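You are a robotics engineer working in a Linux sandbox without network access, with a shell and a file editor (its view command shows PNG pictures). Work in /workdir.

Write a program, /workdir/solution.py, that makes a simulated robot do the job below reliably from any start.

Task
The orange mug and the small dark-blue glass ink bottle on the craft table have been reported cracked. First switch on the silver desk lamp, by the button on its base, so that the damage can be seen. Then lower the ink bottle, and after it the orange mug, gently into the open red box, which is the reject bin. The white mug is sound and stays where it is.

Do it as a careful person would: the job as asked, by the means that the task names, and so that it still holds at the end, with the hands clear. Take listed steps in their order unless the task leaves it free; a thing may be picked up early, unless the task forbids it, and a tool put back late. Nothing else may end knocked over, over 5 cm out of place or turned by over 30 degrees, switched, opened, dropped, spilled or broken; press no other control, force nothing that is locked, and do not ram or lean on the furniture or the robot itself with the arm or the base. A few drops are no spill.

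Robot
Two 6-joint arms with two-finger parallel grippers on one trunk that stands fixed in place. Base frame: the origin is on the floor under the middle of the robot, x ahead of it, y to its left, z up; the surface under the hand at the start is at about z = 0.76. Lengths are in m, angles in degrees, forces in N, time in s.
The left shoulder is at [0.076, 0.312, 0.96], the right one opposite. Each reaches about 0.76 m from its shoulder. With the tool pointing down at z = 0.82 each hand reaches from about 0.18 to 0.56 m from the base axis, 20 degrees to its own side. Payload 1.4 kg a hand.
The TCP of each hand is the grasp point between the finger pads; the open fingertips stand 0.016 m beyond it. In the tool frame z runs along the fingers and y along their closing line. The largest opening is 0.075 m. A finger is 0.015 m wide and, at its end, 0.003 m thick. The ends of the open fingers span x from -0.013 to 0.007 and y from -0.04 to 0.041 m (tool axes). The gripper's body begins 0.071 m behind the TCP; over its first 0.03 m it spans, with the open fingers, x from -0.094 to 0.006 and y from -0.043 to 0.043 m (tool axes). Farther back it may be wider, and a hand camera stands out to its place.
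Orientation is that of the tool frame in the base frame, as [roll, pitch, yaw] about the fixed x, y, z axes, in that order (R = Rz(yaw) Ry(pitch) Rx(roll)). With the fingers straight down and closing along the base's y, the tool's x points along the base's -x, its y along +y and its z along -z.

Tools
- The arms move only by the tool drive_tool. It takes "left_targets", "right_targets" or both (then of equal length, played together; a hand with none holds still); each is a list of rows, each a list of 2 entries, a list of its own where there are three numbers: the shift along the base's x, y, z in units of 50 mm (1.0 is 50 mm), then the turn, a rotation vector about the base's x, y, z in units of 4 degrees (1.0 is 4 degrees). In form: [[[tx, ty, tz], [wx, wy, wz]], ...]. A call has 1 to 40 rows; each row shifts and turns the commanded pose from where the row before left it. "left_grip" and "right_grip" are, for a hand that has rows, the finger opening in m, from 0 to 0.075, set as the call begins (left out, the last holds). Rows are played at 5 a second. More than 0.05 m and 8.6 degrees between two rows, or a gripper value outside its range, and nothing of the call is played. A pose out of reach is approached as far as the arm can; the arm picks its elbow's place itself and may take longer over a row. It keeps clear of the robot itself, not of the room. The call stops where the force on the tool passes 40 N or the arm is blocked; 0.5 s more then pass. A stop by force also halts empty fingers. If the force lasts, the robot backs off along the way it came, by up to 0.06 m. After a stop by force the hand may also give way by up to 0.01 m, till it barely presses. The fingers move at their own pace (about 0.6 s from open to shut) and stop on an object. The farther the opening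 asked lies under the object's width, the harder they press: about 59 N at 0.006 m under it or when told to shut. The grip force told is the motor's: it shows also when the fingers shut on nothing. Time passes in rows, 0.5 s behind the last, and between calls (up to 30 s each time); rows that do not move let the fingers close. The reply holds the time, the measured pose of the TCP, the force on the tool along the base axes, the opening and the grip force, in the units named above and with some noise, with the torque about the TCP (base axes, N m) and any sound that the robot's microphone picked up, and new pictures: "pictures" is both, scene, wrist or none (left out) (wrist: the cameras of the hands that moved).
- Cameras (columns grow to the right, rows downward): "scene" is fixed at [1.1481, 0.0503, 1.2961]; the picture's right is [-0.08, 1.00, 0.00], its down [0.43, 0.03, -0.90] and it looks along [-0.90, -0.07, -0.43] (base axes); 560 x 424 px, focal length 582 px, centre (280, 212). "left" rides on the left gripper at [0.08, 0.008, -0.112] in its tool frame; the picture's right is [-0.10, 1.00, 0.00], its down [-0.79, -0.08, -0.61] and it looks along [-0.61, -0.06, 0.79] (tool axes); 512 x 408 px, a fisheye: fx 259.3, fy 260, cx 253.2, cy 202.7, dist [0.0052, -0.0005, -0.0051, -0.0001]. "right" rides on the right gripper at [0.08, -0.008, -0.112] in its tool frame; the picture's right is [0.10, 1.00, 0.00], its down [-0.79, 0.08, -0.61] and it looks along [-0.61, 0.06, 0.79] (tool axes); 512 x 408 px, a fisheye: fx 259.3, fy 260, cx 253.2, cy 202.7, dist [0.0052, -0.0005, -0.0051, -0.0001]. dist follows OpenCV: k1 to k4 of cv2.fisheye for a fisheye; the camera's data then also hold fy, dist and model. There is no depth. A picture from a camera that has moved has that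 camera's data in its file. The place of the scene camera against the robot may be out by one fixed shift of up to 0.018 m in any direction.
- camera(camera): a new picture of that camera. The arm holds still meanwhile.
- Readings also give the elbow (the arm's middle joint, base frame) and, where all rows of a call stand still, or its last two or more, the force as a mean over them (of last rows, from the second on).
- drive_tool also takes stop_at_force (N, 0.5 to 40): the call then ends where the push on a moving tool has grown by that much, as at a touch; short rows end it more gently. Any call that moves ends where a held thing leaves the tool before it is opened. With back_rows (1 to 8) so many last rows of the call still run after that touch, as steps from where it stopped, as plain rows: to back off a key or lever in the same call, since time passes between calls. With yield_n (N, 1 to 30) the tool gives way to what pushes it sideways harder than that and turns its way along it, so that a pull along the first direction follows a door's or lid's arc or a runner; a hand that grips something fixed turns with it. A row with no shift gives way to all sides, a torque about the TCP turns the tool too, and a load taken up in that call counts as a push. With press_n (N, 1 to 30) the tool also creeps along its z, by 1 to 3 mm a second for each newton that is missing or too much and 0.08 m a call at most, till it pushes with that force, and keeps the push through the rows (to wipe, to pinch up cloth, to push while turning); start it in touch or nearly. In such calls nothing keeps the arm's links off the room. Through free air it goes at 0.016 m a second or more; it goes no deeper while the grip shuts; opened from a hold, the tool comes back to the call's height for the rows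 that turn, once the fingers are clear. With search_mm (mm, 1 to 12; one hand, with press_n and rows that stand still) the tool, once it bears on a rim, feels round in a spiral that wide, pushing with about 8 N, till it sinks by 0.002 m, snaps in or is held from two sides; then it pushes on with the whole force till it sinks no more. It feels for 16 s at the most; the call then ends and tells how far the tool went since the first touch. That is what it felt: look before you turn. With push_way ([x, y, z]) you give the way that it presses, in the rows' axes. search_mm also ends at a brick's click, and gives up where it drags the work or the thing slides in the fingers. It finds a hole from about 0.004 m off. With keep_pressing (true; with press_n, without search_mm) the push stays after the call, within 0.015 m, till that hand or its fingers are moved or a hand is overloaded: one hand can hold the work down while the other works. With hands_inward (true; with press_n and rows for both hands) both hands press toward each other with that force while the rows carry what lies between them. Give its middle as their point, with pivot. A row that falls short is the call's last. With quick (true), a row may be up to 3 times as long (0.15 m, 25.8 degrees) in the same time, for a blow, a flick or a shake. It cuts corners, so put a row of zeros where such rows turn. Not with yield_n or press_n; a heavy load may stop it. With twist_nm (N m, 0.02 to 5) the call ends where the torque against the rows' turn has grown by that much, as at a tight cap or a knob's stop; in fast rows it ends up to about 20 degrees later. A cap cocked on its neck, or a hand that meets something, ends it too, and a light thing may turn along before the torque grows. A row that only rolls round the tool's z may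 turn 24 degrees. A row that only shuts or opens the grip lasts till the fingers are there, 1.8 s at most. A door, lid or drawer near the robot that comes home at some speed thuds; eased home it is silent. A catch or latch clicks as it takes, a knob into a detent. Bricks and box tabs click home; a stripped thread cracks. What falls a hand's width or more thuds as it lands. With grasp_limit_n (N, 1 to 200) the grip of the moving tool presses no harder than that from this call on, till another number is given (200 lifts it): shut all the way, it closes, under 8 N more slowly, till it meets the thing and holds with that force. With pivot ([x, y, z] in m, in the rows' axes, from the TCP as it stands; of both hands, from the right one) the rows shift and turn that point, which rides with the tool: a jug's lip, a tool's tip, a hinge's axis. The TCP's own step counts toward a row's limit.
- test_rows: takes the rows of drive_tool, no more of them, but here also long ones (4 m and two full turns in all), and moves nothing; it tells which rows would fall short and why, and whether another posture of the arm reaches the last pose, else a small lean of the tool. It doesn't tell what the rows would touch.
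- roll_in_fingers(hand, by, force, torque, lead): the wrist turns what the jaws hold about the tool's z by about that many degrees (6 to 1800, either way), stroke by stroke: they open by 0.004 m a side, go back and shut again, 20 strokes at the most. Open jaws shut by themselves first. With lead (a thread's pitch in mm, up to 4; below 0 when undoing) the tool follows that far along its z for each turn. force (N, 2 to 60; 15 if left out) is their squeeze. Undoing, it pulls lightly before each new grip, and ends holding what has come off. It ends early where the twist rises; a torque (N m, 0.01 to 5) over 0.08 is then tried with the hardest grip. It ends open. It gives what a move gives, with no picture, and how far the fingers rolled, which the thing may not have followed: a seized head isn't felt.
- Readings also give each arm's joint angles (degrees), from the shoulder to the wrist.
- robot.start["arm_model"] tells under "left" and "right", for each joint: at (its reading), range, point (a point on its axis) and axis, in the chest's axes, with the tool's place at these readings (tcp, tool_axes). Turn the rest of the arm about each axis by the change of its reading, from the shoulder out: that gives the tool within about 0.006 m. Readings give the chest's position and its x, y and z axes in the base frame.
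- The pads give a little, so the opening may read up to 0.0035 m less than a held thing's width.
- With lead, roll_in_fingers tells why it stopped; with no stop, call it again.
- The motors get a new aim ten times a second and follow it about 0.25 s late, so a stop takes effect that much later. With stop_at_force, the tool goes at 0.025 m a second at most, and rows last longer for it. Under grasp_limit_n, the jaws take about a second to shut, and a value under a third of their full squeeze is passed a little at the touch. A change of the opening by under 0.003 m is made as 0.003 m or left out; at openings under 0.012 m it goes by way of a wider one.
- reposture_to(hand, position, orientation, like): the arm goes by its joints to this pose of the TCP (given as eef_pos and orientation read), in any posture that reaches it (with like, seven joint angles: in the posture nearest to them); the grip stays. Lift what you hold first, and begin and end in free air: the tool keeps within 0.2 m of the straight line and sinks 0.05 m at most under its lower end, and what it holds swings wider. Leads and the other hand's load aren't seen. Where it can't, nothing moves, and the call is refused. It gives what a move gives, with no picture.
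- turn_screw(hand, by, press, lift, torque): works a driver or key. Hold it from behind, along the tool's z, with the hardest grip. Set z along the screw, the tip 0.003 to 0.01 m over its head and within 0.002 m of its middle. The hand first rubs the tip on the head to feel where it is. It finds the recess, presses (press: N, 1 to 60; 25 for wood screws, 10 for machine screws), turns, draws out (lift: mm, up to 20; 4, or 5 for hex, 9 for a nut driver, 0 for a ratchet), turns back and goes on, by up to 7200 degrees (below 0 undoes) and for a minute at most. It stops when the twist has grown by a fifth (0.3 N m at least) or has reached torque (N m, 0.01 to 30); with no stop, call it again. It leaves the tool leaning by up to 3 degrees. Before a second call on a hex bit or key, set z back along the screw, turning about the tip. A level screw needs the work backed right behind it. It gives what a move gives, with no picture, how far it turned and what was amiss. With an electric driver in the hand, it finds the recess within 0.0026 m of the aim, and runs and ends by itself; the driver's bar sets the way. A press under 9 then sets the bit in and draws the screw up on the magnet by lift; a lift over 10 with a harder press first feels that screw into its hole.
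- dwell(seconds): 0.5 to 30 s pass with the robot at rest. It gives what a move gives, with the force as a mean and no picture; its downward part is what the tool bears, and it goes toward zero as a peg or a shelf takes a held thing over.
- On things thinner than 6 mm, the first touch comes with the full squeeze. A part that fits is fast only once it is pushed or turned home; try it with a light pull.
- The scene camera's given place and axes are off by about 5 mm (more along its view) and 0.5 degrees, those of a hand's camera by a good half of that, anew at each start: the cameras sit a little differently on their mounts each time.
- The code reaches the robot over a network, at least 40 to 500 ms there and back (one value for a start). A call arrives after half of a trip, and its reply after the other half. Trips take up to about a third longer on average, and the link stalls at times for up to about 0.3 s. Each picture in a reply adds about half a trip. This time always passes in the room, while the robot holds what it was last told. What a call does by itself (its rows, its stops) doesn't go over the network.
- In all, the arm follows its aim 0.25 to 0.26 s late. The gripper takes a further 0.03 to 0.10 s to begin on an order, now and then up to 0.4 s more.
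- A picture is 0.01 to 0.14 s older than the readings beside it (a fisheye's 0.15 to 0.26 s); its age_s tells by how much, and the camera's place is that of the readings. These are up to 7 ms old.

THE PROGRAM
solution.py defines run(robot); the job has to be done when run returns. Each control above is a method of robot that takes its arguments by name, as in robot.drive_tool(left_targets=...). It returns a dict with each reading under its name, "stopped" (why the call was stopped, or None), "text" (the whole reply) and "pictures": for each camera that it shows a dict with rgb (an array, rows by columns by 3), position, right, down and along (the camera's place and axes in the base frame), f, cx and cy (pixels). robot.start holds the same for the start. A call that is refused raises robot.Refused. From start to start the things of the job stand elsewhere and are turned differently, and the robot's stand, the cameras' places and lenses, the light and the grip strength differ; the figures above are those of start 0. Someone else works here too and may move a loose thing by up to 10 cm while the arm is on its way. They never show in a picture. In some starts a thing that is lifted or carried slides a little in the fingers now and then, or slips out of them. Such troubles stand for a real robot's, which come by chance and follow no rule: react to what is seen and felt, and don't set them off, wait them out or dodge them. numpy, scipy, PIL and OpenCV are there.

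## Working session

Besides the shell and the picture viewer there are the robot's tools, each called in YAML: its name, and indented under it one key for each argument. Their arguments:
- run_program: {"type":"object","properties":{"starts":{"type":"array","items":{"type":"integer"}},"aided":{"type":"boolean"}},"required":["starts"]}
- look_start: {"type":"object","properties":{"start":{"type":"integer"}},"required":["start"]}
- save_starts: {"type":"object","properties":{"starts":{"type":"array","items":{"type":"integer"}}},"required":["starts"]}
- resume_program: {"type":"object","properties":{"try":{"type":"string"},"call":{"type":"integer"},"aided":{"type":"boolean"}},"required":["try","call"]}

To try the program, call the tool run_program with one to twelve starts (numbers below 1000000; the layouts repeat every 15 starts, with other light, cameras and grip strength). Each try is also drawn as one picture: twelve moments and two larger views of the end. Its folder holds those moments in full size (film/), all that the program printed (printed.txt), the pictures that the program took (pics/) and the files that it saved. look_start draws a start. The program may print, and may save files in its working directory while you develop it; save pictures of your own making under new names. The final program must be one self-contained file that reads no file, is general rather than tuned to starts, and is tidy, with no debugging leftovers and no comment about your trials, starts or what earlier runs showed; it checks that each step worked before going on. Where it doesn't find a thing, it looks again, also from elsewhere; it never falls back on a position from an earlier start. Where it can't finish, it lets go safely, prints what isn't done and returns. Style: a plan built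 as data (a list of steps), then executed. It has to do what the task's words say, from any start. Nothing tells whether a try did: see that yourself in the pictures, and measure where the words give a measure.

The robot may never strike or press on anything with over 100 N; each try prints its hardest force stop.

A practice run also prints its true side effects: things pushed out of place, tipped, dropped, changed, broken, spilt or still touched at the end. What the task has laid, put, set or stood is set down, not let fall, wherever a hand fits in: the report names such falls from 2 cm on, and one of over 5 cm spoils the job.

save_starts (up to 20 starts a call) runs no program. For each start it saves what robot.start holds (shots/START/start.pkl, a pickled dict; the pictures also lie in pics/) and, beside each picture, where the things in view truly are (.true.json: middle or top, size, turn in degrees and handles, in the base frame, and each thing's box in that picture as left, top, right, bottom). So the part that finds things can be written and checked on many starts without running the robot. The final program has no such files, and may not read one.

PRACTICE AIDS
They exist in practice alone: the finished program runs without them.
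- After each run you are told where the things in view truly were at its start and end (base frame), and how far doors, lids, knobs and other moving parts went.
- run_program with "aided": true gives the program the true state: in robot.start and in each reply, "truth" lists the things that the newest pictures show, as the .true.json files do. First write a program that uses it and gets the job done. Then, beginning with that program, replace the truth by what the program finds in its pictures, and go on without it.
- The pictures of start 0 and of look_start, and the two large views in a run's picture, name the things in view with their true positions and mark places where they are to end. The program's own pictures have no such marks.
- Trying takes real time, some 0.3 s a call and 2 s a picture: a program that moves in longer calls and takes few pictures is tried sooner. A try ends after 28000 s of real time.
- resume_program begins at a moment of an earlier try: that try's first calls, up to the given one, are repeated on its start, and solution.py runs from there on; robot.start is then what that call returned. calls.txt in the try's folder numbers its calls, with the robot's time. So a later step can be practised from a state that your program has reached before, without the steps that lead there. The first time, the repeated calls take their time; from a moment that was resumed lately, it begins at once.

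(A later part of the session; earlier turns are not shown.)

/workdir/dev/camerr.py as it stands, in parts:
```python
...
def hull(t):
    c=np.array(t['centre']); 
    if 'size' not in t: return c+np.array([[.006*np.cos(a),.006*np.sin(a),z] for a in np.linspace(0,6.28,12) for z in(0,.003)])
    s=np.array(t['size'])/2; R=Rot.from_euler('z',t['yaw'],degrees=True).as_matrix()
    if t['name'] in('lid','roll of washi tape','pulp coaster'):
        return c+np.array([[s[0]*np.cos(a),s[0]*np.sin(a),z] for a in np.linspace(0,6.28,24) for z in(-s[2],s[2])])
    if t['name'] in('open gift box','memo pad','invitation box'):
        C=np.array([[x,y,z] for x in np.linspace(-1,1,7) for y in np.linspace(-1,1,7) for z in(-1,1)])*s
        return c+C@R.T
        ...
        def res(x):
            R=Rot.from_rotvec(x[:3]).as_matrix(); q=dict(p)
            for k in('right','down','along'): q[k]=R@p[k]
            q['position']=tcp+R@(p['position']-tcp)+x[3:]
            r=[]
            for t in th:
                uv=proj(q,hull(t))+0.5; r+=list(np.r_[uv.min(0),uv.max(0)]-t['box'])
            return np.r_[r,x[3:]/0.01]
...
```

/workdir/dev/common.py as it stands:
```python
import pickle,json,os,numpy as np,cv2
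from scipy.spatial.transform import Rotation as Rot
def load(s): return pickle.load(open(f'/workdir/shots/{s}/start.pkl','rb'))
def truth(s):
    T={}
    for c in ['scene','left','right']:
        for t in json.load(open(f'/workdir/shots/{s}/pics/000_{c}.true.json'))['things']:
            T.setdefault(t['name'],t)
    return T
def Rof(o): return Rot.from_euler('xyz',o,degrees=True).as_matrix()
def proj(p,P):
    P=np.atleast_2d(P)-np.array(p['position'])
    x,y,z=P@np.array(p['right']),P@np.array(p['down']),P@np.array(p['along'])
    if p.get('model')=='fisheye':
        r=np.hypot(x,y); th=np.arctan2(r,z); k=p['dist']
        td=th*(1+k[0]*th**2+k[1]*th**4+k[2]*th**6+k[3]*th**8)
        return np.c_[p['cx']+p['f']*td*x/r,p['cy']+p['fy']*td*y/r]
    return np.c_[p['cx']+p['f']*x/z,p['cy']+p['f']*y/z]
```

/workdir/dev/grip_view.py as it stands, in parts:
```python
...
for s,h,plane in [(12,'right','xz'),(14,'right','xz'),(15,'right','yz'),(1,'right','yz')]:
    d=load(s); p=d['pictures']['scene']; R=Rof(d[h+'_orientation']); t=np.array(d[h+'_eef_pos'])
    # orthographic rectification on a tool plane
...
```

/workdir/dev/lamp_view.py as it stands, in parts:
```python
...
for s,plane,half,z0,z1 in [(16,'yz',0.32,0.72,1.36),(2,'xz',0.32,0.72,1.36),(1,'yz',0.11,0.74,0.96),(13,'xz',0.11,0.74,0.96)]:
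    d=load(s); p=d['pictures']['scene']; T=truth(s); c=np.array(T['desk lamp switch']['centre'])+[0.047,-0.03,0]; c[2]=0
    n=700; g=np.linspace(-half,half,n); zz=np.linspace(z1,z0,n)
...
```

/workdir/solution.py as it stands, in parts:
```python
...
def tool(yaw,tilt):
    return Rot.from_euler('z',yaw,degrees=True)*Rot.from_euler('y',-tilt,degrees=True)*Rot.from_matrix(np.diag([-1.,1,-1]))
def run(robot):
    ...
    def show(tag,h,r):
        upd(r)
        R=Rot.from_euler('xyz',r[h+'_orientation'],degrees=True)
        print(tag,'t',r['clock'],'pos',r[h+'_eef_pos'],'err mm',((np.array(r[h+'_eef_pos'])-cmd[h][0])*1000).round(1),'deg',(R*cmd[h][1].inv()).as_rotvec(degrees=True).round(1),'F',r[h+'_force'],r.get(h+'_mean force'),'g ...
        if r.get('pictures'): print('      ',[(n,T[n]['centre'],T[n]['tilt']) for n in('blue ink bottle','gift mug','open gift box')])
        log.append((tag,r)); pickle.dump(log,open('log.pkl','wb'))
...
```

View /workdir/dev/g.png

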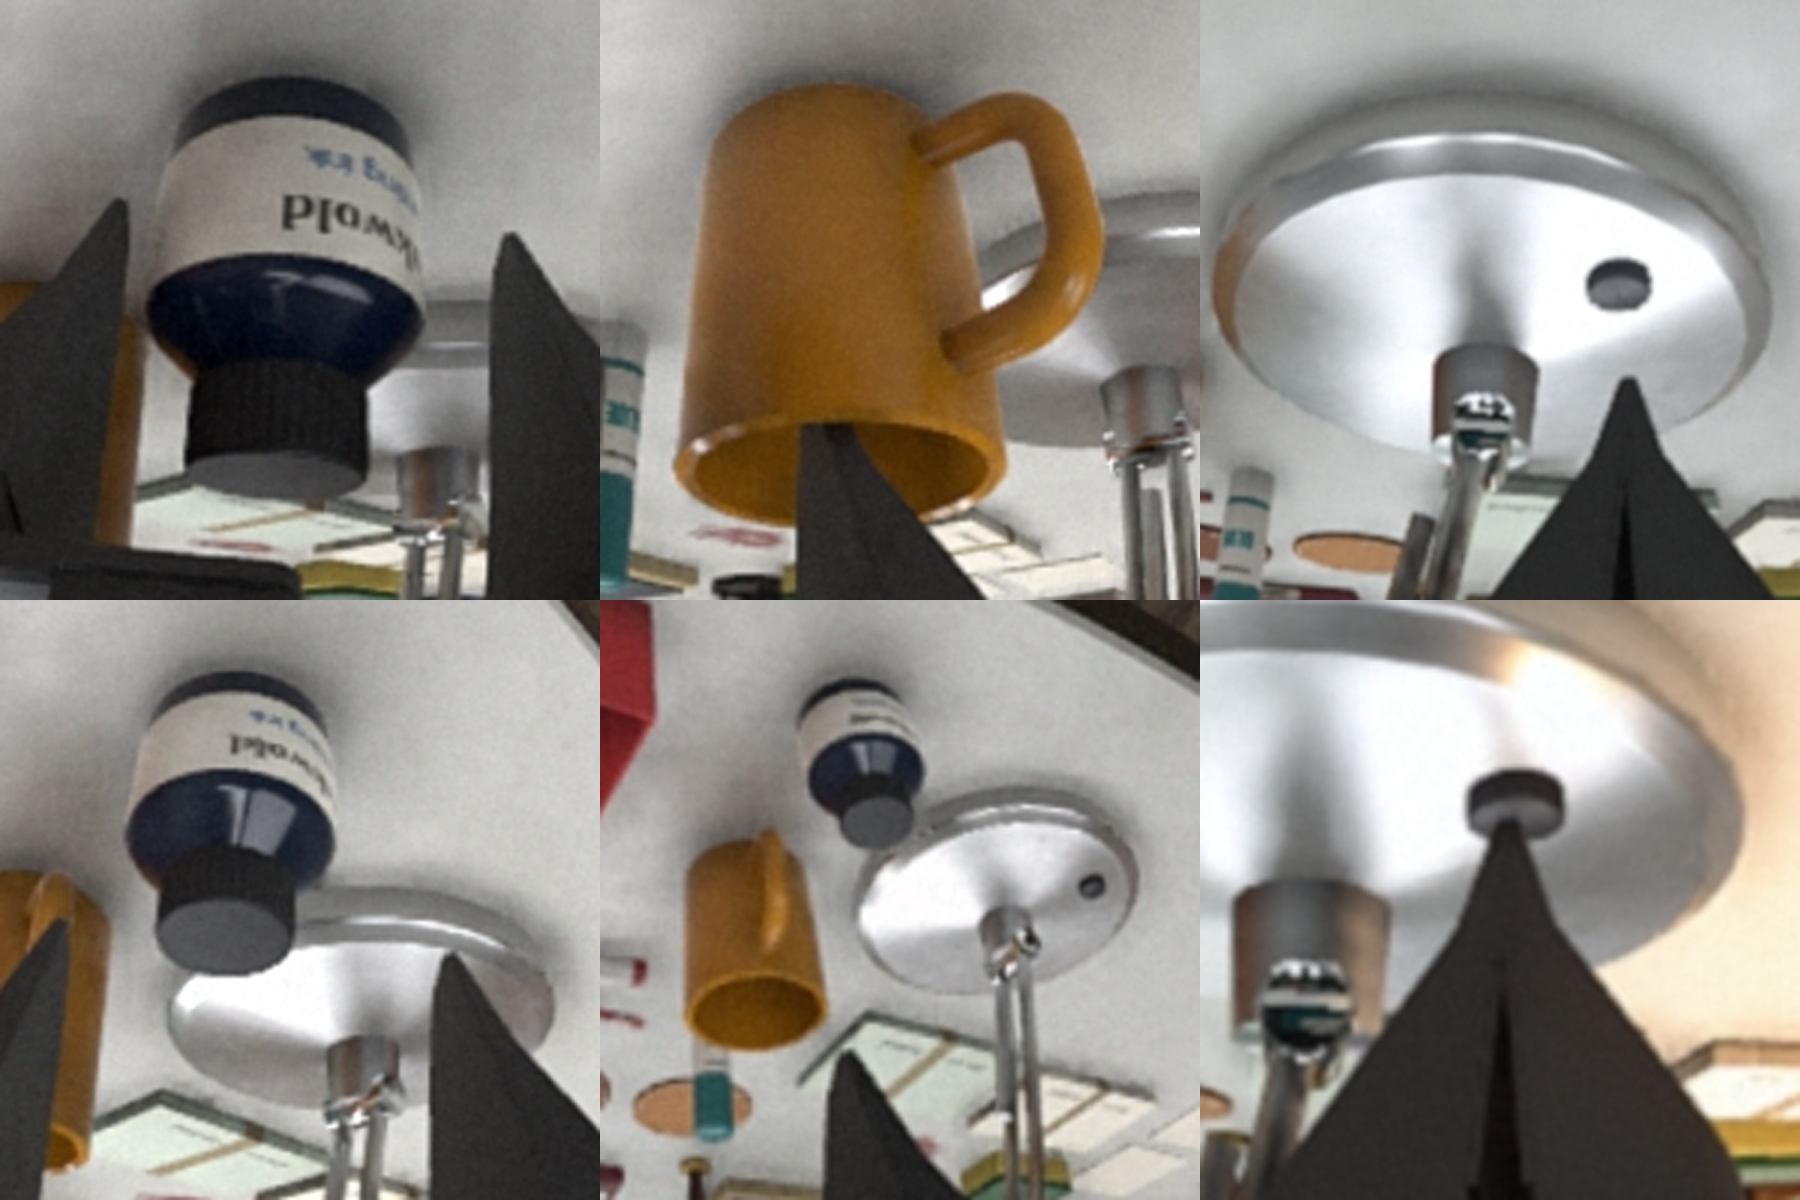

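```bash
cd /workdir; cat > dev/col.py <<'E'
import sys; sys.path.insert(0,'dev')
from common import *
outs=[]
def white(p):
    g=np.array([[x,y,0.76] for x in np.arange(.3,.65,.01) for y in np.arange(-.5,.3,.01)])
    uv=proj(p,g); ok=(uv[:,0]>5)&(uv[:,0]<505)&(uv[:,1]>2)&(uv[:,1]<300)
    c=p['rgb'][uv[ok,1].astype(int),uv[ok,0].astype(int)].astype(float)
    m=c.min(1); c=c[(m>0.6*np.percentile(m,90))]
    return np.median(c,0)
for s in [0,1,2,3,5,6,7,9,10,11,12,13,14,15,16,17,18,19,22,23,38]:
    d=load(s)
    for cam in('right','left'):
        p=d['pictures'][cam]; W=white(p); N=cv2.GaussianBlur(p['rgb'].astype(np.float32),(0,0),0.7)/W
        L=np.log(N+0.03); lr=L[...,0]-L[...,1]; lg=L[...,1]-L[...,2]
        red=(lr>0.62)&(lg<0.45*lr); org=(lg>0.62)&(lr>0.15)&(lr<1.1*lg)&~red; dark=(N.mean(2)<0.45)&(lr<0.3)&(lg<0.3)
        print(s,cam,W,'red',np.percentile(lr[red],[10,50,90]).round(2),np.percentile(lg[red],[10,50,90]).round(2),'org',np.percentile(lr[org],[10,50,90]).round(2),np.percentile(lg[org],[10,50,90]).round(2), 'hand',N[385:400,220:290].reshape(-1,3).mean(0).round(2)) if cam=='right' else 0
        im=(np.clip(N*170,0,255)[...,::-1]*0.6).astype(np.uint8); im[red]=(0,0,255); im[org]=(0,255,255); im[dark]=(255,80,0)
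        if cam=='right' and s in(1,2,3,5,9,13,16,18,19): outs.append(im[:300])
cv2.imwrite('dev/g.png',np.vstack([np.hstack(outs[i:i+3]) for i in(0,3,6)]))
E
python3 dev/col.py
```

```text
0 right [201. 199. 196.] red [0.88 1.02 1.16] [-0.09 -0.06 -0.03] org [0.27 0.42 0.5 ] [0.67 0.89 1.56] hand [0.24 0.24 0.25]
1 right [184. 182. 174.] red [0.8  1.01 1.12] [-0.09 -0.06 -0.03] org [0.25 0.38 0.49] [0.69 0.85 1.77] hand [0.23 0.23 0.24]
2 right [191. 180. 166.] red [0.92 1.03 1.13] [-0.08 -0.06 -0.04] org [0.25 0.39 0.59] [0.68 0.83 1.15] hand [0.23 0.23 0.23]
3 right [243. 191. 161.] red [0.94 1.03 1.13] [-0.06 -0.03  0.  ] org [0.37 0.4  0.58] [0.66 0.86 1.65] hand [0.24 0.23 0.23]
5 right [185. 188. 183.] red [0.91 1.02 1.13] [-0.08 -0.06 -0.04] org [0.26 0.41 0.6 ] [0.66 0.84 1.13] hand [0.22 0.22 0.23]
6 right [206. 198. 184.] red [0.88 1.   1.05] [-0.07 -0.05 -0.03] org [0.23 0.38 0.44] [0.66 0.8  1.34] hand [0.26 0.26 0.26]
7 right [200. 191. 181.] red [0.87 1.03 1.11] [-0.09 -0.07 -0.04] org [0.26 0.38 0.55] [0.67 0.87 1.63] hand [0.26 0.26 0.27]
9 right [159. 157. 151.] red [0.92 1.05 1.14] [-0.1  -0.07 -0.03] org [0.23 0.41 0.6 ] [0.64 0.77 1.19] hand [0.2  0.2  0.21]
10 right [212. 200. 185.] red [0.95 1.04 1.12] [-0.07 -0.05 -0.03] org [0.26 0.38 0.49] [0.67 0.82 1.39] hand [0.24 0.24 0.25]
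11 right [177. 177. 172.] red [0.88 1.03 1.16] [-0.08 -0.06 -0.04] org [0.25 0.38 0.5 ] [0.65 0.78 1.65] hand [0.21 0.22 0.22]
12 right [170. 167. 163.] red [0.9  1.04 1.15] [-0.1  -0.07 -0.03] org [0.25 0.4  0.48] [0.69 0.89 1.77] hand [0.21 0.21 0.22]
13 right [155. 151. 145.] red [0.92 1.06 1.16] [-0.09 -0.06 -0.03] org [0.23 0.44 0.5 ] [0.67 0.9  1.7 ] hand [0.21 0.22 0.22]
14 right [184. 183. 176.] red [0.92 1.03 1.12] [-0.09 -0.06 -0.04] org [0.21 0.26 0.58] [0.65 0.78 0.9 ] hand [0.21 0.21 0.21]
15 right [227. 223. 209.] red [0.91 0.99 1.05] [-0.08 -0.05 -0.03] org [0.34 0.39 0.48] [0.67 0.83 1.58] hand [0.21 0.21 0.21]
16 right [179. 170. 157.] red [0.91 1.04 1.14] [-0.08 -0.06 -0.03] org [0.22 0.34 0.62] [0.64 0.75 0.92] hand [0.24 0.24 0.25]
17 right [160. 160. 156.] red [0.94 1.04 1.15] [-0.09 -0.07 -0.05] org [0.24 0.38 0.58] [0.67 0.83 1.16] hand [0.2  0.21 0.21]
18 right [179. 175. 166.] red [0.92 1.03 1.12] [-0.07 -0.05 -0.03] org [0.34 0.39 0.48] [0.68 0.91 1.72] hand [0.23 0.23 0.23]
19 right [187. 185. 175.] red [0.87 1.   1.1 ] [-0.08 -0.05 -0.03] org [0.23 0.36 0.44] [0.66 0.78 1.11] hand [0.23 0.24 0.24]
22 right [200. 191. 173.] red [0.83 1.02 1.11] [-0.06 -0.04 -0.01] org [0.26 0.39 0.53] [0.69 0.93 1.78] hand [0.21 0.21 0.21]
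23 right [196. 171. 153.] red [0.93 1.06 1.21] [-0.08 -0.04  0.  ] org [0.34 0.44 0.58] [0.66 0.84 1.36] hand [0.23 0.23 0.23]
38 right [168. 162. 157.] red [0.95 1.06 1.21] [-0.09 -0.07 -0.04] org [0.33 0.44 0.51] [0.67 0.85 1.37] hand [0.23 0.23 0.24]
```

View /workdir/dev/g.png

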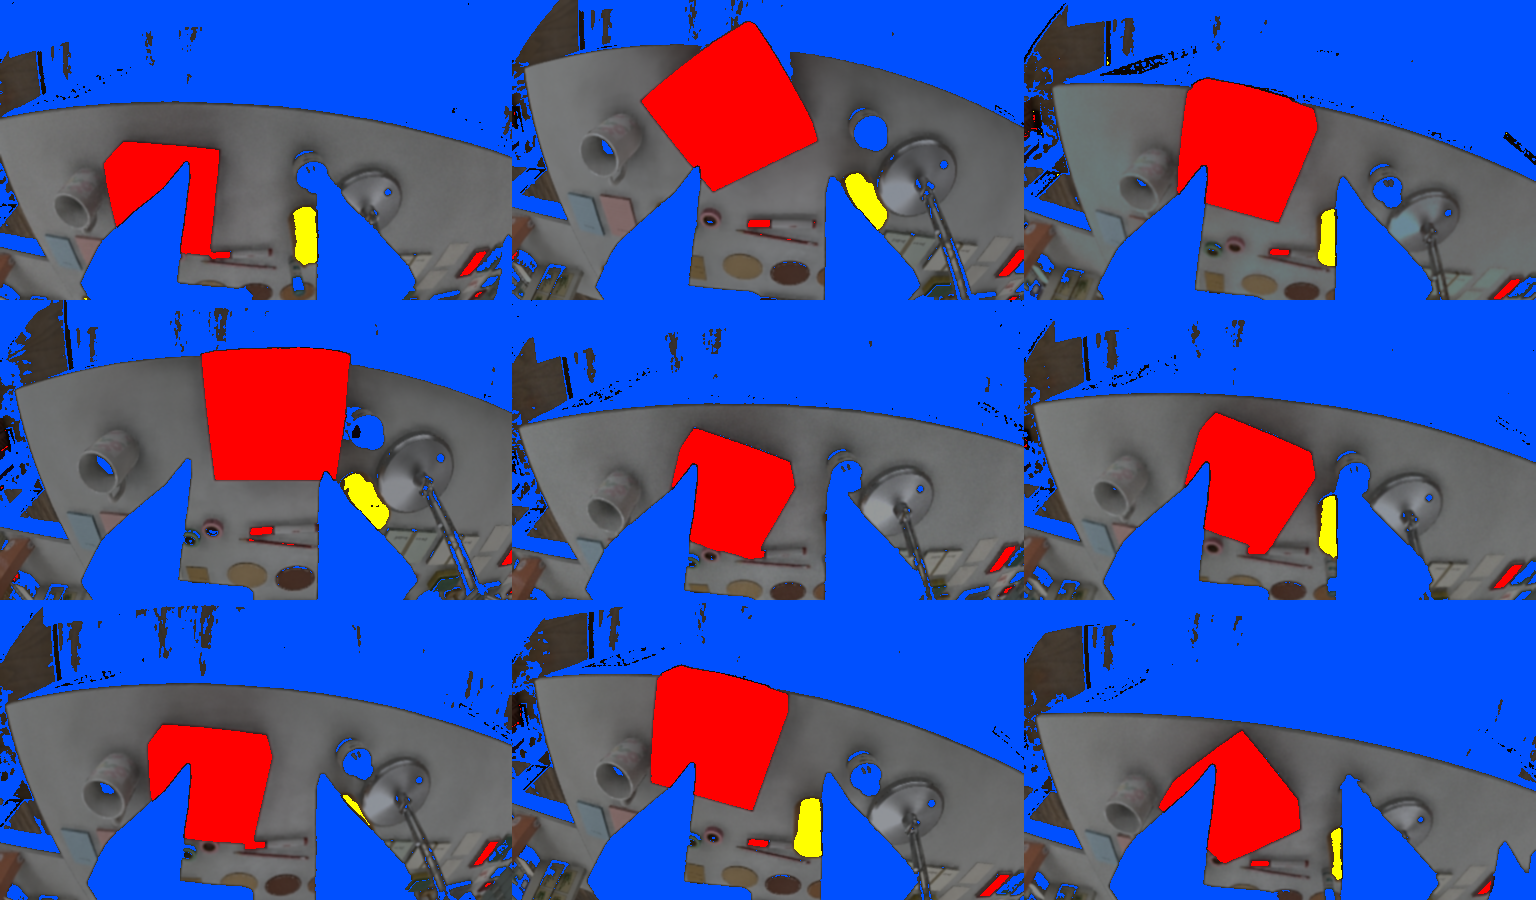

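```bash
cd /workdir; cat > dev/fric.py <<'E'
import sys,re; sys.path.insert(0,'dev')
from common import *
from scipy.optimize import least_squares
M=load(0)['arm_model']
def fk(m,q):
    R=np.eye(3); t=np.zeros(3)
    for a,p,ax,v in zip(m['at'],m['point'],m['axis'],q):
        Rj=Rot.from_rotvec(np.radians(v-a)*np.array(ax)).as_matrix(); p=np.array(p)
        t=t+R@(p-Rj@p); R=R@Rj
    return R@np.array(m['tcp'])+t+[0,0,0.96], R@np.array(m['tool_axes']).T
for run,h in(('003','left'),('004','right')):
    L=pickle.load(open(f'runs/{run}_start0/log.pkl','rb')); lines=[l for l in open(f'runs/{run}_start0/printed.txt') if 'err mm' in l]
    qp=None
    for (tag,r),l in zip(L,lines):
        if h=='left' and not tag.startswith('l'): continue
        e=np.array(re.search(r'err mm \[(.*?)\]',l).group(1).split(),float)/1000; w=np.array(re.search(r'deg \[(.*?)\]',l).group(1).split(),float)
        q=np.array(r[h+'_joint angles']); p,R=fk(M[h],q)
        def res(dq):
            p2,R2=fk(M[h],q-dq); return np.r_[(p-p2-e)*1000,Rot.from_matrix(R@R2.T).as_rotvec(degrees=True)-w,dq[2]]
        dq=least_squares(res,np.zeros(7)).x
        print(f'{tag:9s} fk-read',((p-r[h+'_eef_pos'])*1000).round(1),'moved',np.delete(q-qp,2).round(1) if qp is not None else '','lag',np.delete(dq,2).round(2)); qp=q
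        if tag=='m at': break
E
python3 dev/fric.py
```

```text
l back    fk-read [0.2 0.1 0.2] moved  lag [-0.35  0.12 -0.59  0.4   0.3  -0.43]
l survey  fk-read [0.  0.1 0.1] moved [ 52.2   1.8  12.  -23.6  26.2  67.2] lag [-0.15 -0.66  0.69  0.54 -0.32 -0.37]
l near    fk-read [-0.1 -0.  -0.4] moved [ -4.5  22.1  -9.1 -14.7  -1.2  -4.1] lag [ 0.4  -0.94  0.98  0.29  0.58  0.42]
l over    fk-read [ 0.3 -0.1  0.1] moved [-1.5  9.5 -3.7 -6.3 -0.6 -1.4] lag [ 0.24 -0.97  0.98  0.37  0.58  0.23]
l press   fk-read [ 0.1  0.2 -0.3] moved [ 0.1  4.7  1.6 -7.5  0.1 -0.3] lag [ 0.33 -4.42 -0.99  4.61  0.57 -0.02]
l up      fk-read [-0.1  0.4  0.2] moved [ 0.  -5.6 -3.6  9.8  0.  -0.1] lag [ 0.37 -2.48 -1.48  3.67  0.6  -0.11]
l back    fk-read [-0.   0.  -0.1] moved [ -4.  -35.6  16.7  16.8  -1.6  -3.5] lag [ 0.92 -1.88 -4.07  4.63  1.12  0.7 ]
r up      fk-read [0.3 0.2 0.3] moved  lag [ 0.06  0.37  0.36 -0.32  0.02 -0.04]
r survey  fk-read [-0.1  0.3 -0.1] moved [31.1  3.4 -5.4 -9.8 12.2 28.6] lag [-0.19 -0.52  0.34  0.3  -0.53 -0.22]
b high    fk-read [-0.3  0.3  0.1] moved [  4.9  26.9 -10.9 -15.9  -7.7 -18. ] lag [-0.05 -0.99  0.89  0.28  0.29  0.37]
b near    fk-read [-0.2 -0.  -0.2] moved [-0.6  9.5 -1.5 -7.9 -0.2 -0.7] lag [ 0.09 -1.08  1.33  0.04  0.24  0.22]
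b at      fk-read [-0.2  0.5 -0.1] moved [ -0.3   7.7   1.8 -10.6  -0.1  -0.3] lag [-0.03 -1.14  0.36  0.08  0.2   0.1 ]
b shut    fk-read [ 0.2  0.2 -0. ] moved [ 0.   0.3 -0.2 -0.1  0.  -0.1] lag [ 0.03 -0.79  0.07  0.09  0.25  0.04]
b lift    fk-read [-0.   0.5  0.4] moved [ 0.  -0.2 -0.7  3.3  0.   0. ] lag [-0.02  0.87  0.91 -0.01  0.21  0.01]
b lift    fk-read [-0.  -0.2  0.1] moved [ -0.1  -4.7 -14.1  19.4   0.   -0.1] lag [-0.05  1.11  1.25 -0.1   0.23 -0.14]
b over    fk-read [ 0.2 -0.1  0.3] moved [-25.2 -24.1  36.1 -12.5   0.1  -0.2] lag [ 0.06  1.25 -0.22  0.82  0.45  0.1 ]
b in      fk-read [0.3 0.3 0.5] moved [  0.1   6.3  10.8 -18.3   0.    0. ] lag [ 0.14 -0.29 -0.4   1.4   0.54  0.05]
b down    fk-read [-0.4 -0.1 -0.4] moved [-0.1  3.2  2.1 -5.7  0.   0. ] lag [ 0.07 -0.03  0.04  0.07  0.57  0.07]
b open    fk-read [0.2 0.3 0.3] moved [ 0.  -0.1  0.  -0.2 -0.2  0. ] lag [ 0.   -0.03  0.03 -0.02  0.28  0.1 ]
b out     fk-read [-0.4  0.2 -0.1] moved [ -0.2 -11.7 -19.   31.6  -0.1  -0.1] lag [-0.17  0.46  0.83 -0.57  0.22 -0.16]
m high    fk-read [0.  0.2 0.3] moved [ 11.9  35.6 -60.8  15.4  -7.6 -16.2] lag [-0.19 -1.19  0.85 -0.45  0.33  0.05]
m near    fk-read [-0.   0.3  0.1] moved [  0.4  14.1 -14.    2.    0.1   0.1] lag [-0.4  -3.72  3.74  2.72  0.   -0.42]
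m at      fk-read [-0.1  0.4  0.5] moved [  0.1  -7.7  25.8 -21.4  -0.2   0.2] lag [-0.25 -7.5   9.55 -4.1   0.03 -0.2 ]
```

```bash
cd /workdir; mkdir -p src; cat > src/a_geometry.py <<'E'
"""Switch the desk lamp on, then lower the ink bottle and the orange mug into the red box.

The left hand presses the lamp's button and the right hand carries. Things are found by fitting
their shapes to the hand cameras' pictures; the same fit tells how far each hand truly is from its
readings. Poses are chosen for reach and clearance, and each step is checked before the next.
Lengths are in metres, angles in radians.
"""
from collections import namedtuple

import cv2
import numpy as np
from scipy.ndimage import map_coordinates
from scipy.spatial.transform import Rotation

DEG = np.pi / 180
UP = np.array([0.0, 0.0, 1.0])
TABLE = 0.76
OPEN = 0.075

BOX_HALF, BOX_HEIGHT, BOX_WALL = 0.085, 0.08, 0.004
MUG_RADIUS, MUG_HEIGHT, MUG_WALL = 0.035, 0.09, 0.005
BOTTLE_RADIUS, BOTTLE_HEIGHT = 0.026, 0.071
BUTTON = np.array([0.056, 0.0, 0.025])  # middle of its top; the lamp's x points to the button
FINGERTIP = np.array([0.004, 0.0, 0.016])  # the corner that leads when the tool leans


class Trouble(Exception):
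    """A step cannot be carried on as begun."""


# ---------------------------------------------------------------- geometry

class Pose(namedtuple("Pose", "axes origin")):
    """A rigid pose, or an array of them."""

    def __matmul__(self, other):
        return Pose(self.axes @ other.axes, self.point(other.origin))

    def point(self, local):
        return (self.axes @ np.asarray(local, float)[..., None])[..., 0] + self.origin

    def points(self, local):
        return local @ np.swapaxes(self.axes, -1, -2) + self.origin[..., None, :]

    def inverse(self):
        back = np.swapaxes(self.axes, -1, -2)
        return Pose(back, -(back @ self.origin[..., None])[..., 0])

    def shifted(self, shift):
        return Pose(self.axes, self.origin + shift)

    def moved(self, step):
        """Turned about its origin by step[:3] and shifted by step[3:]."""
        return Pose(turn(step[:3]) @ self.axes, self.origin + step[3:])

    def step_to(self, other):
        angle = Rotation.from_matrix(other.axes @ self.axes.T).as_rotvec()
        return np.r_[angle, other.origin - self.origin]

    def pick(self, index):
        return Pose(self.axes[index], self.origin[index])


def turn(vector):
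    return Rotation.from_rotvec(vector).as_matrix()


def yawed(angle):
    return turn(np.multiply.outer(angle, UP))


def unit(vectors):
    return vectors / (np.linalg.norm(vectors, axis=-1, keepdims=True) + 1e-12)


def bearing(vector):
    return np.arctan2(vector[..., 1], vector[..., 0])


def tool_axes(heading, lean):
    """Fingers down, leaning toward the heading, with a level closing line."""
    return yawed(heading) @ turn(np.multiply.outer(lean, [0, -1, 0])) @ np.diag([-1.0, 1.0, -1.0])


def grid(*ranges):
    return np.stack(np.meshgrid(*ranges, indexing="ij"), -1).reshape(-1, len(ranges))


def lathe(*rings, sides=32):
    """Points on level circles, each given as (radius, height)."""
    a = np.arange(sides) * 2 * np.pi / sides
    return np.vstack([np.c_[r * np.cos(a), r * np.sin(a), np.full(sides, z)] for r, z in rings])


def rod(start, end, radius):
    ball = radius * lathe((0.5, -0.87), (0.87, -0.5), (1, 0), (0.87, 0.5), (0.5, 0.87), sides=12)
    return np.vstack([ball + start, ball + end])


def finger(side, gap, levels):
    """Corners of a finger's cross-sections at the given tool z."""
    far = np.interp(levels, [-0.055, -0.04, -0.02, 0.016], [-0.096, -0.064, -0.04, -0.008])
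    thick = np.interp(levels, [-0.06, -0.03, 0.0, 0.016], [0.027, 0.015, 0.0065, 0.003])
    return np.vstack([grid([x, 0.006], [side * gap / 2, side * (gap / 2 + t)], [z])
                      for x, t, z in zip(far, thick, levels)])


# Each thing is a stack of convex parts, lowest first, with the colour class that marks them.
HANDLE = np.array([[0.035, 0, 0.0245], [0.058, 0, 0.0245], [0.068, 0, 0.036],
                   [0.068, 0, 0.066], [0.058, 0, 0.0765], [0.035, 0, 0.0765]])
SHAPES = {
    "box": [("red", grid([-BOX_HALF, BOX_HALF], [-BOX_HALF, BOX_HALF], [0, BOX_HEIGHT]))],
    "mug": [("orange", rod(a, b, 0.0055)) for a, b in zip(HANDLE, HANDLE[1:])]
    + [("orange", lathe((0.032, 0), (MUG_RADIUS, 0.004), (MUG_RADIUS, 0.088), (0.0335, 0.09)))],
    "bottle": [("dark", lathe((0.024, 0), (BOTTLE_RADIUS, 0.003), (BOTTLE_RADIUS, 0.008))),
               (None, lathe((BOTTLE_RADIUS, 0.008), (BOTTLE_RADIUS, 0.038))),
               ("dark", lathe((BOTTLE_RADIUS, 0.038), (BOTTLE_RADIUS, 0.042), (0.014, 0.055))),
               ("dark", lathe((0.016, 0.055), (0.016, BOTTLE_HEIGHT)))],
    "lamp": [("metal", lathe((0.078, 0.018), sides=64)),
             ("spot", lathe((0.0075, -0.005), (0.0075, 0)) + BUTTON),
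             (None, lathe((0.017, 0.025), (0.02, 0.07)))],
}
E
cat > src/b_view.py <<'E'


# ---------------------------------------------------------------- one picture

def disc(radius):
    return cv2.getStructuringElement(cv2.MORPH_ELLIPSE, (2 * radius + 1, 2 * radius + 1))


def sample(image, pixels):
    return map_coordinates(image, [pixels[..., 1], pixels[..., 0]], order=1)


def camera_pose(picture):
    axes = np.array([picture["right"], picture["down"], picture["along"]], float).T
    return Pose(Rotation.from_matrix(axes).as_matrix(), np.array(picture["position"], float))


class View:
    """A hand camera's picture. All points and poses here are in the camera's frame."""

    def __init__(self, picture, tool, gap):
        self.focal = np.array([picture["f"], picture.get("fy", picture["f"])])
        self.centre = np.array([picture["cx"], picture["cy"]])
        self.bend = np.r_[np.asarray(picture["dist"])[::-1], 1.0]
        self.rgb = np.asarray(picture["rgb"], np.float32)
        self.size = self.rgb.shape[:2]
        self.blind = self.hand_mask(tool, gap)
        self.classify(camera_pose(picture).inverse())

    def project(self, points):
        off = np.hypot(points[..., 0], points[..., 1]) + 1e-9
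        angle = np.arctan2(off, points[..., 2])
        scale = angle * np.polyval(self.bend, np.minimum(angle, 1.5) ** 2) / off
        return self.centre + self.focal * points[..., :2] * scale[..., None]

    def ray(self, pixel):
        flat = (pixel - self.centre) / self.focal
        angle = bent = np.linalg.norm(flat)
        for _ in range(4):
            angle = bent / np.polyval(self.bend, angle ** 2)
        return np.r_[np.sin(angle) * unit(flat), np.cos(angle)]

    def hand_mask(self, tool, gap):
        """The pixels taken up by the hand or lying outside the lens's circle."""
        parts = [(None, finger(side, gap, levels)) for side in (-1, 1)
                 for levels in ([0.016, 0.0], [0.0, -0.03], [-0.03, -0.07])]
        blind = cv2.dilate(self.paint(parts, tool)[0], disc(5)) > 0
        v, u = np.indices(self.size)
        blind |= v > self.project(tool.point([-0.09, 0, -0.04]))[1]
        blind |= np.hypot(u - self.centre[0], v - self.centre[1]) > 1.0 * self.focal[0]
        blind[:2] = blind[:, :2] = blind[:, -2:] = True
        return blind

    def classify(self, base):
        """Sort the pixels by colour, with the table top as the white."""
        spots = self.project(base.points(grid(np.arange(0.2, 0.7, 0.01), np.arange(-0.5, 0.4, 0.01), [TABLE])))
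        spots = spots[sample((~self.blind).astype(np.float32), spots) > 0.99].astype(int)
        colours = self.rgb[spots[:, 1], spots[:, 0]] if len(spots) > 30 else self.rgb[~self.blind]
        level = colours.min(axis=1)
        colours = colours[level >= 0.6 * np.percentile(level, 90)]
        warmth = colours[:, 0] / (colours[:, 2] + 1)
        white = np.median(colours[warmth <= np.percentile(warmth, 60)], axis=0)
        self.colour = cv2.GaussianBlur(self.rgb, (0, 0), 0.7) / white.astype(np.float32)
        self.grey = self.colour.mean(axis=2)
        log = np.log(self.colour + 0.03)
        redness, yellowness = log[..., 0] - log[..., 1], log[..., 1] - log[..., 2]
        red = (redness > 0.6) & (yellowness < 0.45 * redness)
        orange = (yellowness > 0.55) & (redness > 0.15) & (redness < 1.1 * yellowness) & ~red
        dark = (self.grey < 0.48) & (redness < 0.35) & (yellowness < 0.3)
        around = cv2.morphologyEx(self.grey, cv2.MORPH_CLOSE, np.ones((33, 33), np.uint8))
        masks = {"red": red, "orange": orange, "dark": dark, "blue": dark & (yellowness < -0.25),
                 "spot": (self.grey < 0.66 * around) & ~red & ~orange}
        self.masks = {name: mask.astype(np.float32) for name, mask in masks.items()}

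    def outline(self, points):
        """Evenly spaced points along the visible outline of a convex part."""
        ahead = unit(points.mean(axis=0))
        depth = points @ ahead
        if depth.min() < 0.005 or ahead[2] < -0.1:
            return np.zeros((0, 3))
        across = unit(np.cross(ahead, [0.01, 1.0, 0.0]))
        flat = points @ np.c_[across, np.cross(ahead, across)] / depth[:, None]
        corners = cv2.convexHull(flat.astype(np.float32), returnPoints=False)[:, 0]
        ring = points[np.r_[corners, corners[0]]]
        run = np.r_[0, np.cumsum(np.linalg.norm(np.diff(unit(ring), axis=0), axis=1))]
        marks = np.linspace(0, run[-1], max(12, int(run[-1] * self.focal[0] / 2.5)), endpoint=False)
        return np.column_stack([np.interp(marks, run, ring[:, k]) for k in range(3)])

    def paint(self, parts, pose):
        """A picture of the parts' numbers (from 1), and each part's outline."""
        numbers = np.zeros(self.size, np.uint8)
        outlines = [self.outline(pose.points(points)) for _, points in parts]
        from_below = pose.inverse().origin[2] < 0.02
        for k in range(len(parts))[::-1 if from_below else 1]:
            if len(outlines[k]):
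                corners = np.round(self.project(outlines[k]) * 16).astype(np.int32)
                cv2.fillPoly(numbers, [corners], k + 1, shift=4)
        return numbers, outlines

    def match(self, parts, pose, hidden, reach):
        """Slide a shape over the picture: how well it fits at best (up to 1), the pixel shift
        there, and the share of it that is in sight."""
        colour = next(c for c, _ in parts[::-1] if c)
        numbers = self.paint(parts, pose)[0]
        marked = np.array([False] + [c == colour for c, _ in parts])[numbers]
        area = np.count_nonzero(numbers)
        if area < 20:
            return 0.0, np.zeros(2), 0.0
        near = cv2.dilate(numbers, disc(int(np.clip(0.12 * area ** 0.5, 3, 10))))
        x, y, w, h = cv2.boundingRect(near)
        inner = marked[y:y + h, x:x + w].astype(np.float32)
        outer = (near[y:y + h, x:x + w] > 0) - inner

        def overlap(image, template):
            window = np.pad(image, reach)[y:y + h + 2 * reach, x:x + w + 2 * reach]
            return cv2.matchTemplate(window, template, cv2.TM_CCORR)

        known = (~hidden).astype(np.float32)
        found = self.masks[colour] * known
        in_sight = overlap(known, inner)
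        score = overlap(found, inner) / (np.maximum(in_sight, 0.4 * inner.sum()) + overlap(found, outer) + 1)
        row, column = np.unravel_index(score.argmax(), score.shape)
        return score[row, column], np.array([column, row], float) - reach, in_sight[row, column] / (inner.sum() + 1)

    def edges(self, parts, pose, hidden, reach):
        """Pair outline points (in the thing's frame) with the picture's edges beside them.
        Gives points, edge pixels and edge normals, and how many points were tried."""
        numbers, outlines = self.paint(parts, pose)
        numbers = np.pad(numbers, 1)
        colours = np.array([None] + [c for c, _ in parts])
        offsets = np.arange(-reach - 2.5, reach + 2.6, 0.5)
        pairs, tried = [np.zeros((0, 7))], 0

        def number_at(pixels):
            u, v = np.clip(np.round(pixels).astype(int) + 1, 0, np.array(self.size[::-1]) + 1).T
            return numbers[v, u]

        for k, ((colour, _), ring) in enumerate(zip(parts, outlines)):
            if colour is None or not len(ring):
                continue
            pixels = self.project(ring)
            normals = unit(np.roll(pixels, -1, 0) - np.roll(pixels, 1, 0))[:, ::-1] * [1, -1]
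            normals *= np.sign(np.sum(normals * (pixels - pixels.mean(axis=0))))
            keep = (number_at(pixels - 1.5 * normals) == k + 1) & (colours[number_at(pixels + 2.5 * normals)] != colour)
            lines = pixels[:, None] + offsets[:, None] * normals[:, None]
            clear = sample((~hidden).astype(np.float32), lines) > 0.99
            keep &= clear[:, len(offsets) // 2]
            tried += np.count_nonzero(keep)
            profile = np.stack([sample(self.colour[..., c], lines) for c in range(3)], -1)
            slope = np.linalg.norm(profile[:, 6:-4] - profile[:, 4:-6], axis=-1)
            worth = slope * (clear[:, :-10] & clear[:, 10:]) * np.exp(-0.5 * (offsets[5:-5] / reach) ** 2)
            if colour in self.masks:
                inside = sample(self.masks[colour], lines)
                worth *= inside[:, 1:-9] * (1 - inside[:, 10:])
            worth[:, 1:-1] *= (slope[:, 1:-1] >= slope[:, :-2]) & (slope[:, 1:-1] >= slope[:, 2:])
            best = worth[:, 1:-1].argmax(axis=1) + 1
            rows = np.arange(len(ring))
            before, peak, after = (slope[rows, best + d] for d in (-1, 0, 1))
            along = offsets[5:-5][best] + 0.25 * (after - before) / np.maximum(2 * peak - before - after, 1e-6)
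            keep &= worth[rows, best] > 0.025
            pairs.append(np.c_[pose.inverse().points(ring), pixels + along[:, None] * normals, normals][keep])
        pairs = np.vstack(pairs)
        return pairs[:, :3], pairs[:, 3:5], pairs[:, 5:], tried

    def fit(self, state, spread, poses_of, shapes, reaches):
        """Refine a state and its covariance so that the shapes, placed by poses_of(state), lie on
        the picture's edges. Each shape is (parts, hidden pixels). Also gives the share of each
        outline that was met."""
        prior, information, met = state, np.linalg.inv(spread), []
        for reach in reaches:
            pairs = [self.edges(parts, pose, hidden, reach) for (parts, hidden), pose in zip(shapes, poses_of(state))]

            def misses(x):
                return np.concatenate([np.sum((self.project(pose.points(points)) - pixels) * normals, axis=1)
                                       for (points, pixels, normals, _), pose in zip(pairs, poses_of(x))])

            counts = [len(points) for points, *_ in pairs]
            trust = np.repeat([min(1.0, 30 / max(n, 1)) for n in counts], counts)
            for _ in range(2):
                miss = misses(state)
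                slopes = np.column_stack([(misses(state + 1e-5 * e) - miss) / 1e-5 for e in np.eye(len(state))])
                weights = trust / (1 + (3 * miss / reach) ** 2)
                normal = information + slopes.T @ (weights[:, None] * slopes)
                state = state - np.linalg.solve(normal, slopes.T @ (weights * miss) + information @ (state - prior))
            close = np.split(np.abs(misses(state)) < 1.5, np.cumsum(counts)[:-1])
            met = [np.count_nonzero(c) / max(pair[3], 10) for c, pair in zip(close, pairs)]
        return state, np.linalg.inv(normal), met
E
cat > dev/calib.py <<'E'
import sys,pickle,json,time; sys.path.insert(0,'dev')
exec(open('src/a_geometry.py').read()+open('src/b_view.py').read())
def tool_of(r,h): return Pose(Rotation.from_euler('xyz',r[h+'_orientation'],degrees=True).as_matrix(),np.array(r[h+'_eef_pos']))
def true_poses(T):
    P={}
    for n,k in(('box','open gift box'),('mug','gift mug'),('bottle','blue ink bottle')):
        t=T[k]
        if t['tilt']>1: continue
        a=t['yaw']*DEG; c=np.array(t['centre']); c[2]-={'box':.04,'mug':.045,'bottle':.034}[n]
        if n=='mug': c=c-0.0195*np.array([np.cos(a),np.sin(a),0])
        P[n]=Pose(yawed(a),c)
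    b=np.array(T['desk lamp switch']['centre']); a=T['desk lamp']['yaw']*DEG+np.arctan2(-0.03,0.047); b[2]=TABLE
    P['lamp']=Pose(yawed(a),b-yawed(a)@[BUTTON[0],0,0]); return P
def draw(v,poses,shapes,sc=3,edges=True):
    im=cv2.resize(v.rgb[:300,:,::-1].astype(np.uint8),None,fx=sc,fy=sc,interpolation=cv2.INTER_CUBIC)
    for (parts,hid),pose in zip(shapes,poses):
        pts,pix,nor,_=v.edges(parts,pose,hid,2.5)
        for q in v.project(pose.points(pts)): cv2.circle(im,tuple(((q+.5)*sc-.5).round().astype(int)),1,(0,255,0),-1)
        if edges:
            for q in pix: cv2.circle(im,tuple(((q+.5)*sc-.5).round().astype(int)),0,(255,0,255),-1)
    return im
def frames(runs):
    for run in runs:
        L=pickle.load(open(f'runs/{run}/log.pkl','rb')); T={}; e={'left':np.zeros(6),'right':np.zeros(6)}
        for c in('scene','left','right'):
            for t in json.load(open(f'shots/0/pics/000_{c}.true.json'))['things']: T[t['name']]=t
        for tag,r in L:
            for t in r.get('truth') or []: T[t['name']]=t
            for h in e:
                if h in r.get('pictures',{}): yield run,tag,h,r,true_poses(T),e
if __name__=='__main__':
  ims={}
  for run,tag,h,r,P,e in frames(['003_start0','004_start0']):
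    if tag=='m shut': break
    pic=r['pictures'][h]; tool=tool_of(r,h); mount=tool.inverse()@camera_pose(pic)
    t0=time.time(); v=View(pic,mount.inverse(),r[h+'_finger_gap'])
    names=[n for n in P if not(n=='bottle' and run[:3]=='004' and tag not in('r survey','b high','b near','b at'))]
    f=lambda x:[(tool.moved(x)@mount).inverse()@P[n] for n in names]
    shapes=[(SHAPES[n],v.blind) for n in names]
    x,C,met=v.fit(e[h],np.diag([.1]*3+[.02]*3)**2,f,shapes,[20,12,8,4,2.5,2]); e[h]=x
    print(f'{h:5s} {tag:9s}','rot',(x[:3]/DEG).round(1),'in tool',(tool.axes.T@x[:3]/DEG).round(1),'shift',(x[3:]*1000).round(1),'sd',(np.sqrt(np.diag(C))*([1/DEG]*3+[1000]*3)).round(1),dict(zip(names,np.round(met,2).tolist())),round(time.time()-t0,2))
    im=draw(v,f(x),shapes); cs,_=cv2.findContours(cv2.resize(v.blind[:300].astype(np.uint8),None,fx=3,fy=3),cv2.RETR_LIST,cv2.CHAIN_APPROX_NONE); cv2.drawContours(im,cs,-1,(255,255,0),1); ims[tag]=im
  cv2.imwrite('dev/g.png',np.vstack([ims['b near'][:700],ims['l near'][:700]]))
E
python3 dev/calib.py
```

```text
right r survey  rot [ 1.3 -1.8  0.3] in tool [-0.9 -2.   0.1] shift [-12.3   7.7   5.3] sd [0.2 0.4 0.2 1.5 1.2 1.4] {'box': 0.98, 'mug': 0.63, 'bottle': 0.93, 'lamp': 0.9} 0.13
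left  l survey  rot [-1.3 -1.7 -1.2] in tool [ 2.2 -1.2  0.2] shift [-8.  -2.4  1.1] sd [0.1 0.3 0.2 0.9 0.8 1.1] {'box': 1.0, 'mug': 0.48, 'bottle': 0.64, 'lamp': 0.81} 0.13
left  l near    rot [-1.3 -1.4 -1.5] in tool [ 2.2 -0.9  0.5] shift [-6.3 -1.4  3. ] sd [0.2 0.2 0.1 0.5 0.5 0.6] {'box': 0.62, 'mug': 0.55, 'bottle': 0.57, 'lamp': 0.82} 0.15
left  l over    rot [-1.9 -2.4 -2.7] in tool [ 3.6 -1.6  1. ] shift [-2.7  0.1 -0.4] sd [0.2 0.2 0.2 0.5 0.5 0.5] {'box': 0.0, 'mug': 0.43, 'bottle': 0.59, 'lamp': 0.68} 0.25
left  l press   rot [-1.6 -1.4 -0.9] in tool [ 2.1 -0.8 -0.2] shift [-6.4 -0.9  4.1] sd [0.2 0.2 0.2 0.5 0.4 0.4] {'box': 0.0, 'mug': 0.31, 'bottle': 0.36, 'lamp': 0.7} 0.22
left  l up      rot [-2.  -2.3 -2.1] in tool [ 3.3 -1.5  0.5] shift [-3.6  1.3 -0.4] sd [0.2 0.2 0.3 0.5 0.6 0.5] {'box': 0.0, 'mug': 0.43, 'bottle': 0.66, 'lamp': 0.6} 0.15
left  l back    rot [-1.2 -1.8 -1.5] in tool [ 2.2 -1.3  0.3] shift [-8.1 -2.5  3.2] sd [0.2 0.3 0.2 1.  0.9 1.2] {'box': 0.97, 'mug': 0.63, 'bottle': 0.66, 'lamp': 0.81} 0.1
right r survey  rot [ 1.3 -1.7  0.3] in tool [-1.  -1.9  0.1] shift [-11.8   7.5   5.7] sd [0.2 0.4 0.2 1.6 1.2 1.4] {'box': 0.99, 'mug': 0.63, 'bottle': 0.89, 'lamp': 0.9} 0.11
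right b high    rot [ 1.4 -2.2  0.4] in tool [-0.1 -2.6 -0.4] shift [-8.9  2.6  1.6] sd [0.1 0.3 0.2 0.7 0.5 0.9] {'box': 0.94, 'mug': 0.33, 'bottle': 0.78, 'lamp': 0.86} 0.1
right b near    rot [ 1.6 -1.7  0.7] in tool [-0.6 -2.3 -0.5] shift [-8.1  2.1  2.7] sd [0.1 0.2 0.2 0.4 0.5 0.6] {'box': 0.93, 'mug': 0.19, 'bottle': 0.75, 'lamp': 0.64} 0.12
right b at      rot [ 0.8  1.6 -0. ] in tool [-1.4  0.9  0.6] shift [-5.7  2.6  3.2] sd [0.2 0.2 0.2 0.4 0.3 0.2] {'box': 0.86, 'mug': 0.0, 'bottle': 0.41, 'lamp': 0.39} 0.12
right b shut    rot [-0.2  6.4 -1.5] in tool [-2.6  5.4  2.7] shift [-10.5   9.   20.3] sd [0.2 0.4 0.2 0.4 0.5 1. ] {'box': 0.83, 'mug': 0.2, 'lamp': 0.38} 0.09
right b lift    rot [-1.7 13.8 -2.2] in tool [-5.4 12.3  4.3] shift [-10.4  13.8  37.6] sd [0.2 0.6 0.2 0.7 0.6 1.4] {'box': 0.8, 'mug': 0.0, 'lamp': 0.48} 0.1
right b lift    rot [ 0.5 12.1  0.3] in tool [-7.1  9.7  2.1] shift [17.1  6.3 27.5] sd [0.2 0.6 0.2 1.5 0.8 1.1] {'box': 0.71, 'mug': 0.19, 'lamp': 0.3} 0.09
right b over    rot [ 1.2 -1.8  0.5] in tool [-1.  -2.  -0.1] shift [-6.3  1.9  6.8] sd [0.1 0.3 0.1 0.8 0.3 0.7] {'box': 0.85, 'mug': 0.57, 'lamp': 0.71} 0.09
right b in      rot [ 1.4 -2.4  0.5] in tool [-1.  -2.6 -0.1] shift [-6.8  0.9  6.5] sd [0.1 0.2 0.1 0.3 0.2 0.5] {'box': 0.99, 'mug': 0.31, 'lamp': 0.79} 0.1
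right b down    rot [ 1.8 -0.5  0.7] in tool [-1.8 -0.8 -0. ] shift [-6.4  0.6  8. ] sd [0.2 0.4 0.2 0.5 0.1 0.9] {'box': 0.76, 'mug': 0.19, 'lamp': 0.39} 0.09
right b open    rot [ 1.4 -2.   0.8] in tool [-1.3 -2.2 -0.4] shift [-7.4  1.2  6.8] sd [0.1 0.3 0.1 0.3 0.2 0.5] {'box': 0.88, 'mug': 0.2, 'lamp': 0.51} 0.1
right b out     rot [ 1.1 -2.2  0.6] in tool [-0.9 -2.4 -0.3] shift [-7.8  3.   7.2] sd [0.1 0.3 0.1 1.1 0.4 0.6] {'box': 0.93, 'mug': 0.62, 'lamp': 0.7} 0.09
right m high    rot [ 1.3 -2.3  0.6] in tool [ 0.1 -2.6 -0.8] shift [-5.4  1.   8.8] sd [0.2 0.5 0.2 1.5 0.6 0.7] {'box': 0.82, 'mug': 0.59, 'lamp': 0.77} 0.09
right m near    rot [ 3.   7.9 -6. ] in tool [-3.5  4.2  8.8] shift [17.2  2.1  2.6] sd [0.2 0.6 0.2 1.  0.4 0.8] {'box': 0.32, 'mug': 0.15, 'lamp': 0.43} 0.09
right m at      rot [-0.6 10.2 -3.9] in tool [-3.1  8.2  6.5] shift [22.9  3.5 10.1] sd [0.2 0.4 0.3 0.4 1.5 1.1] {'box': 0.0, 'mug': 0.11, 'lamp': 0.3} 0.1
```

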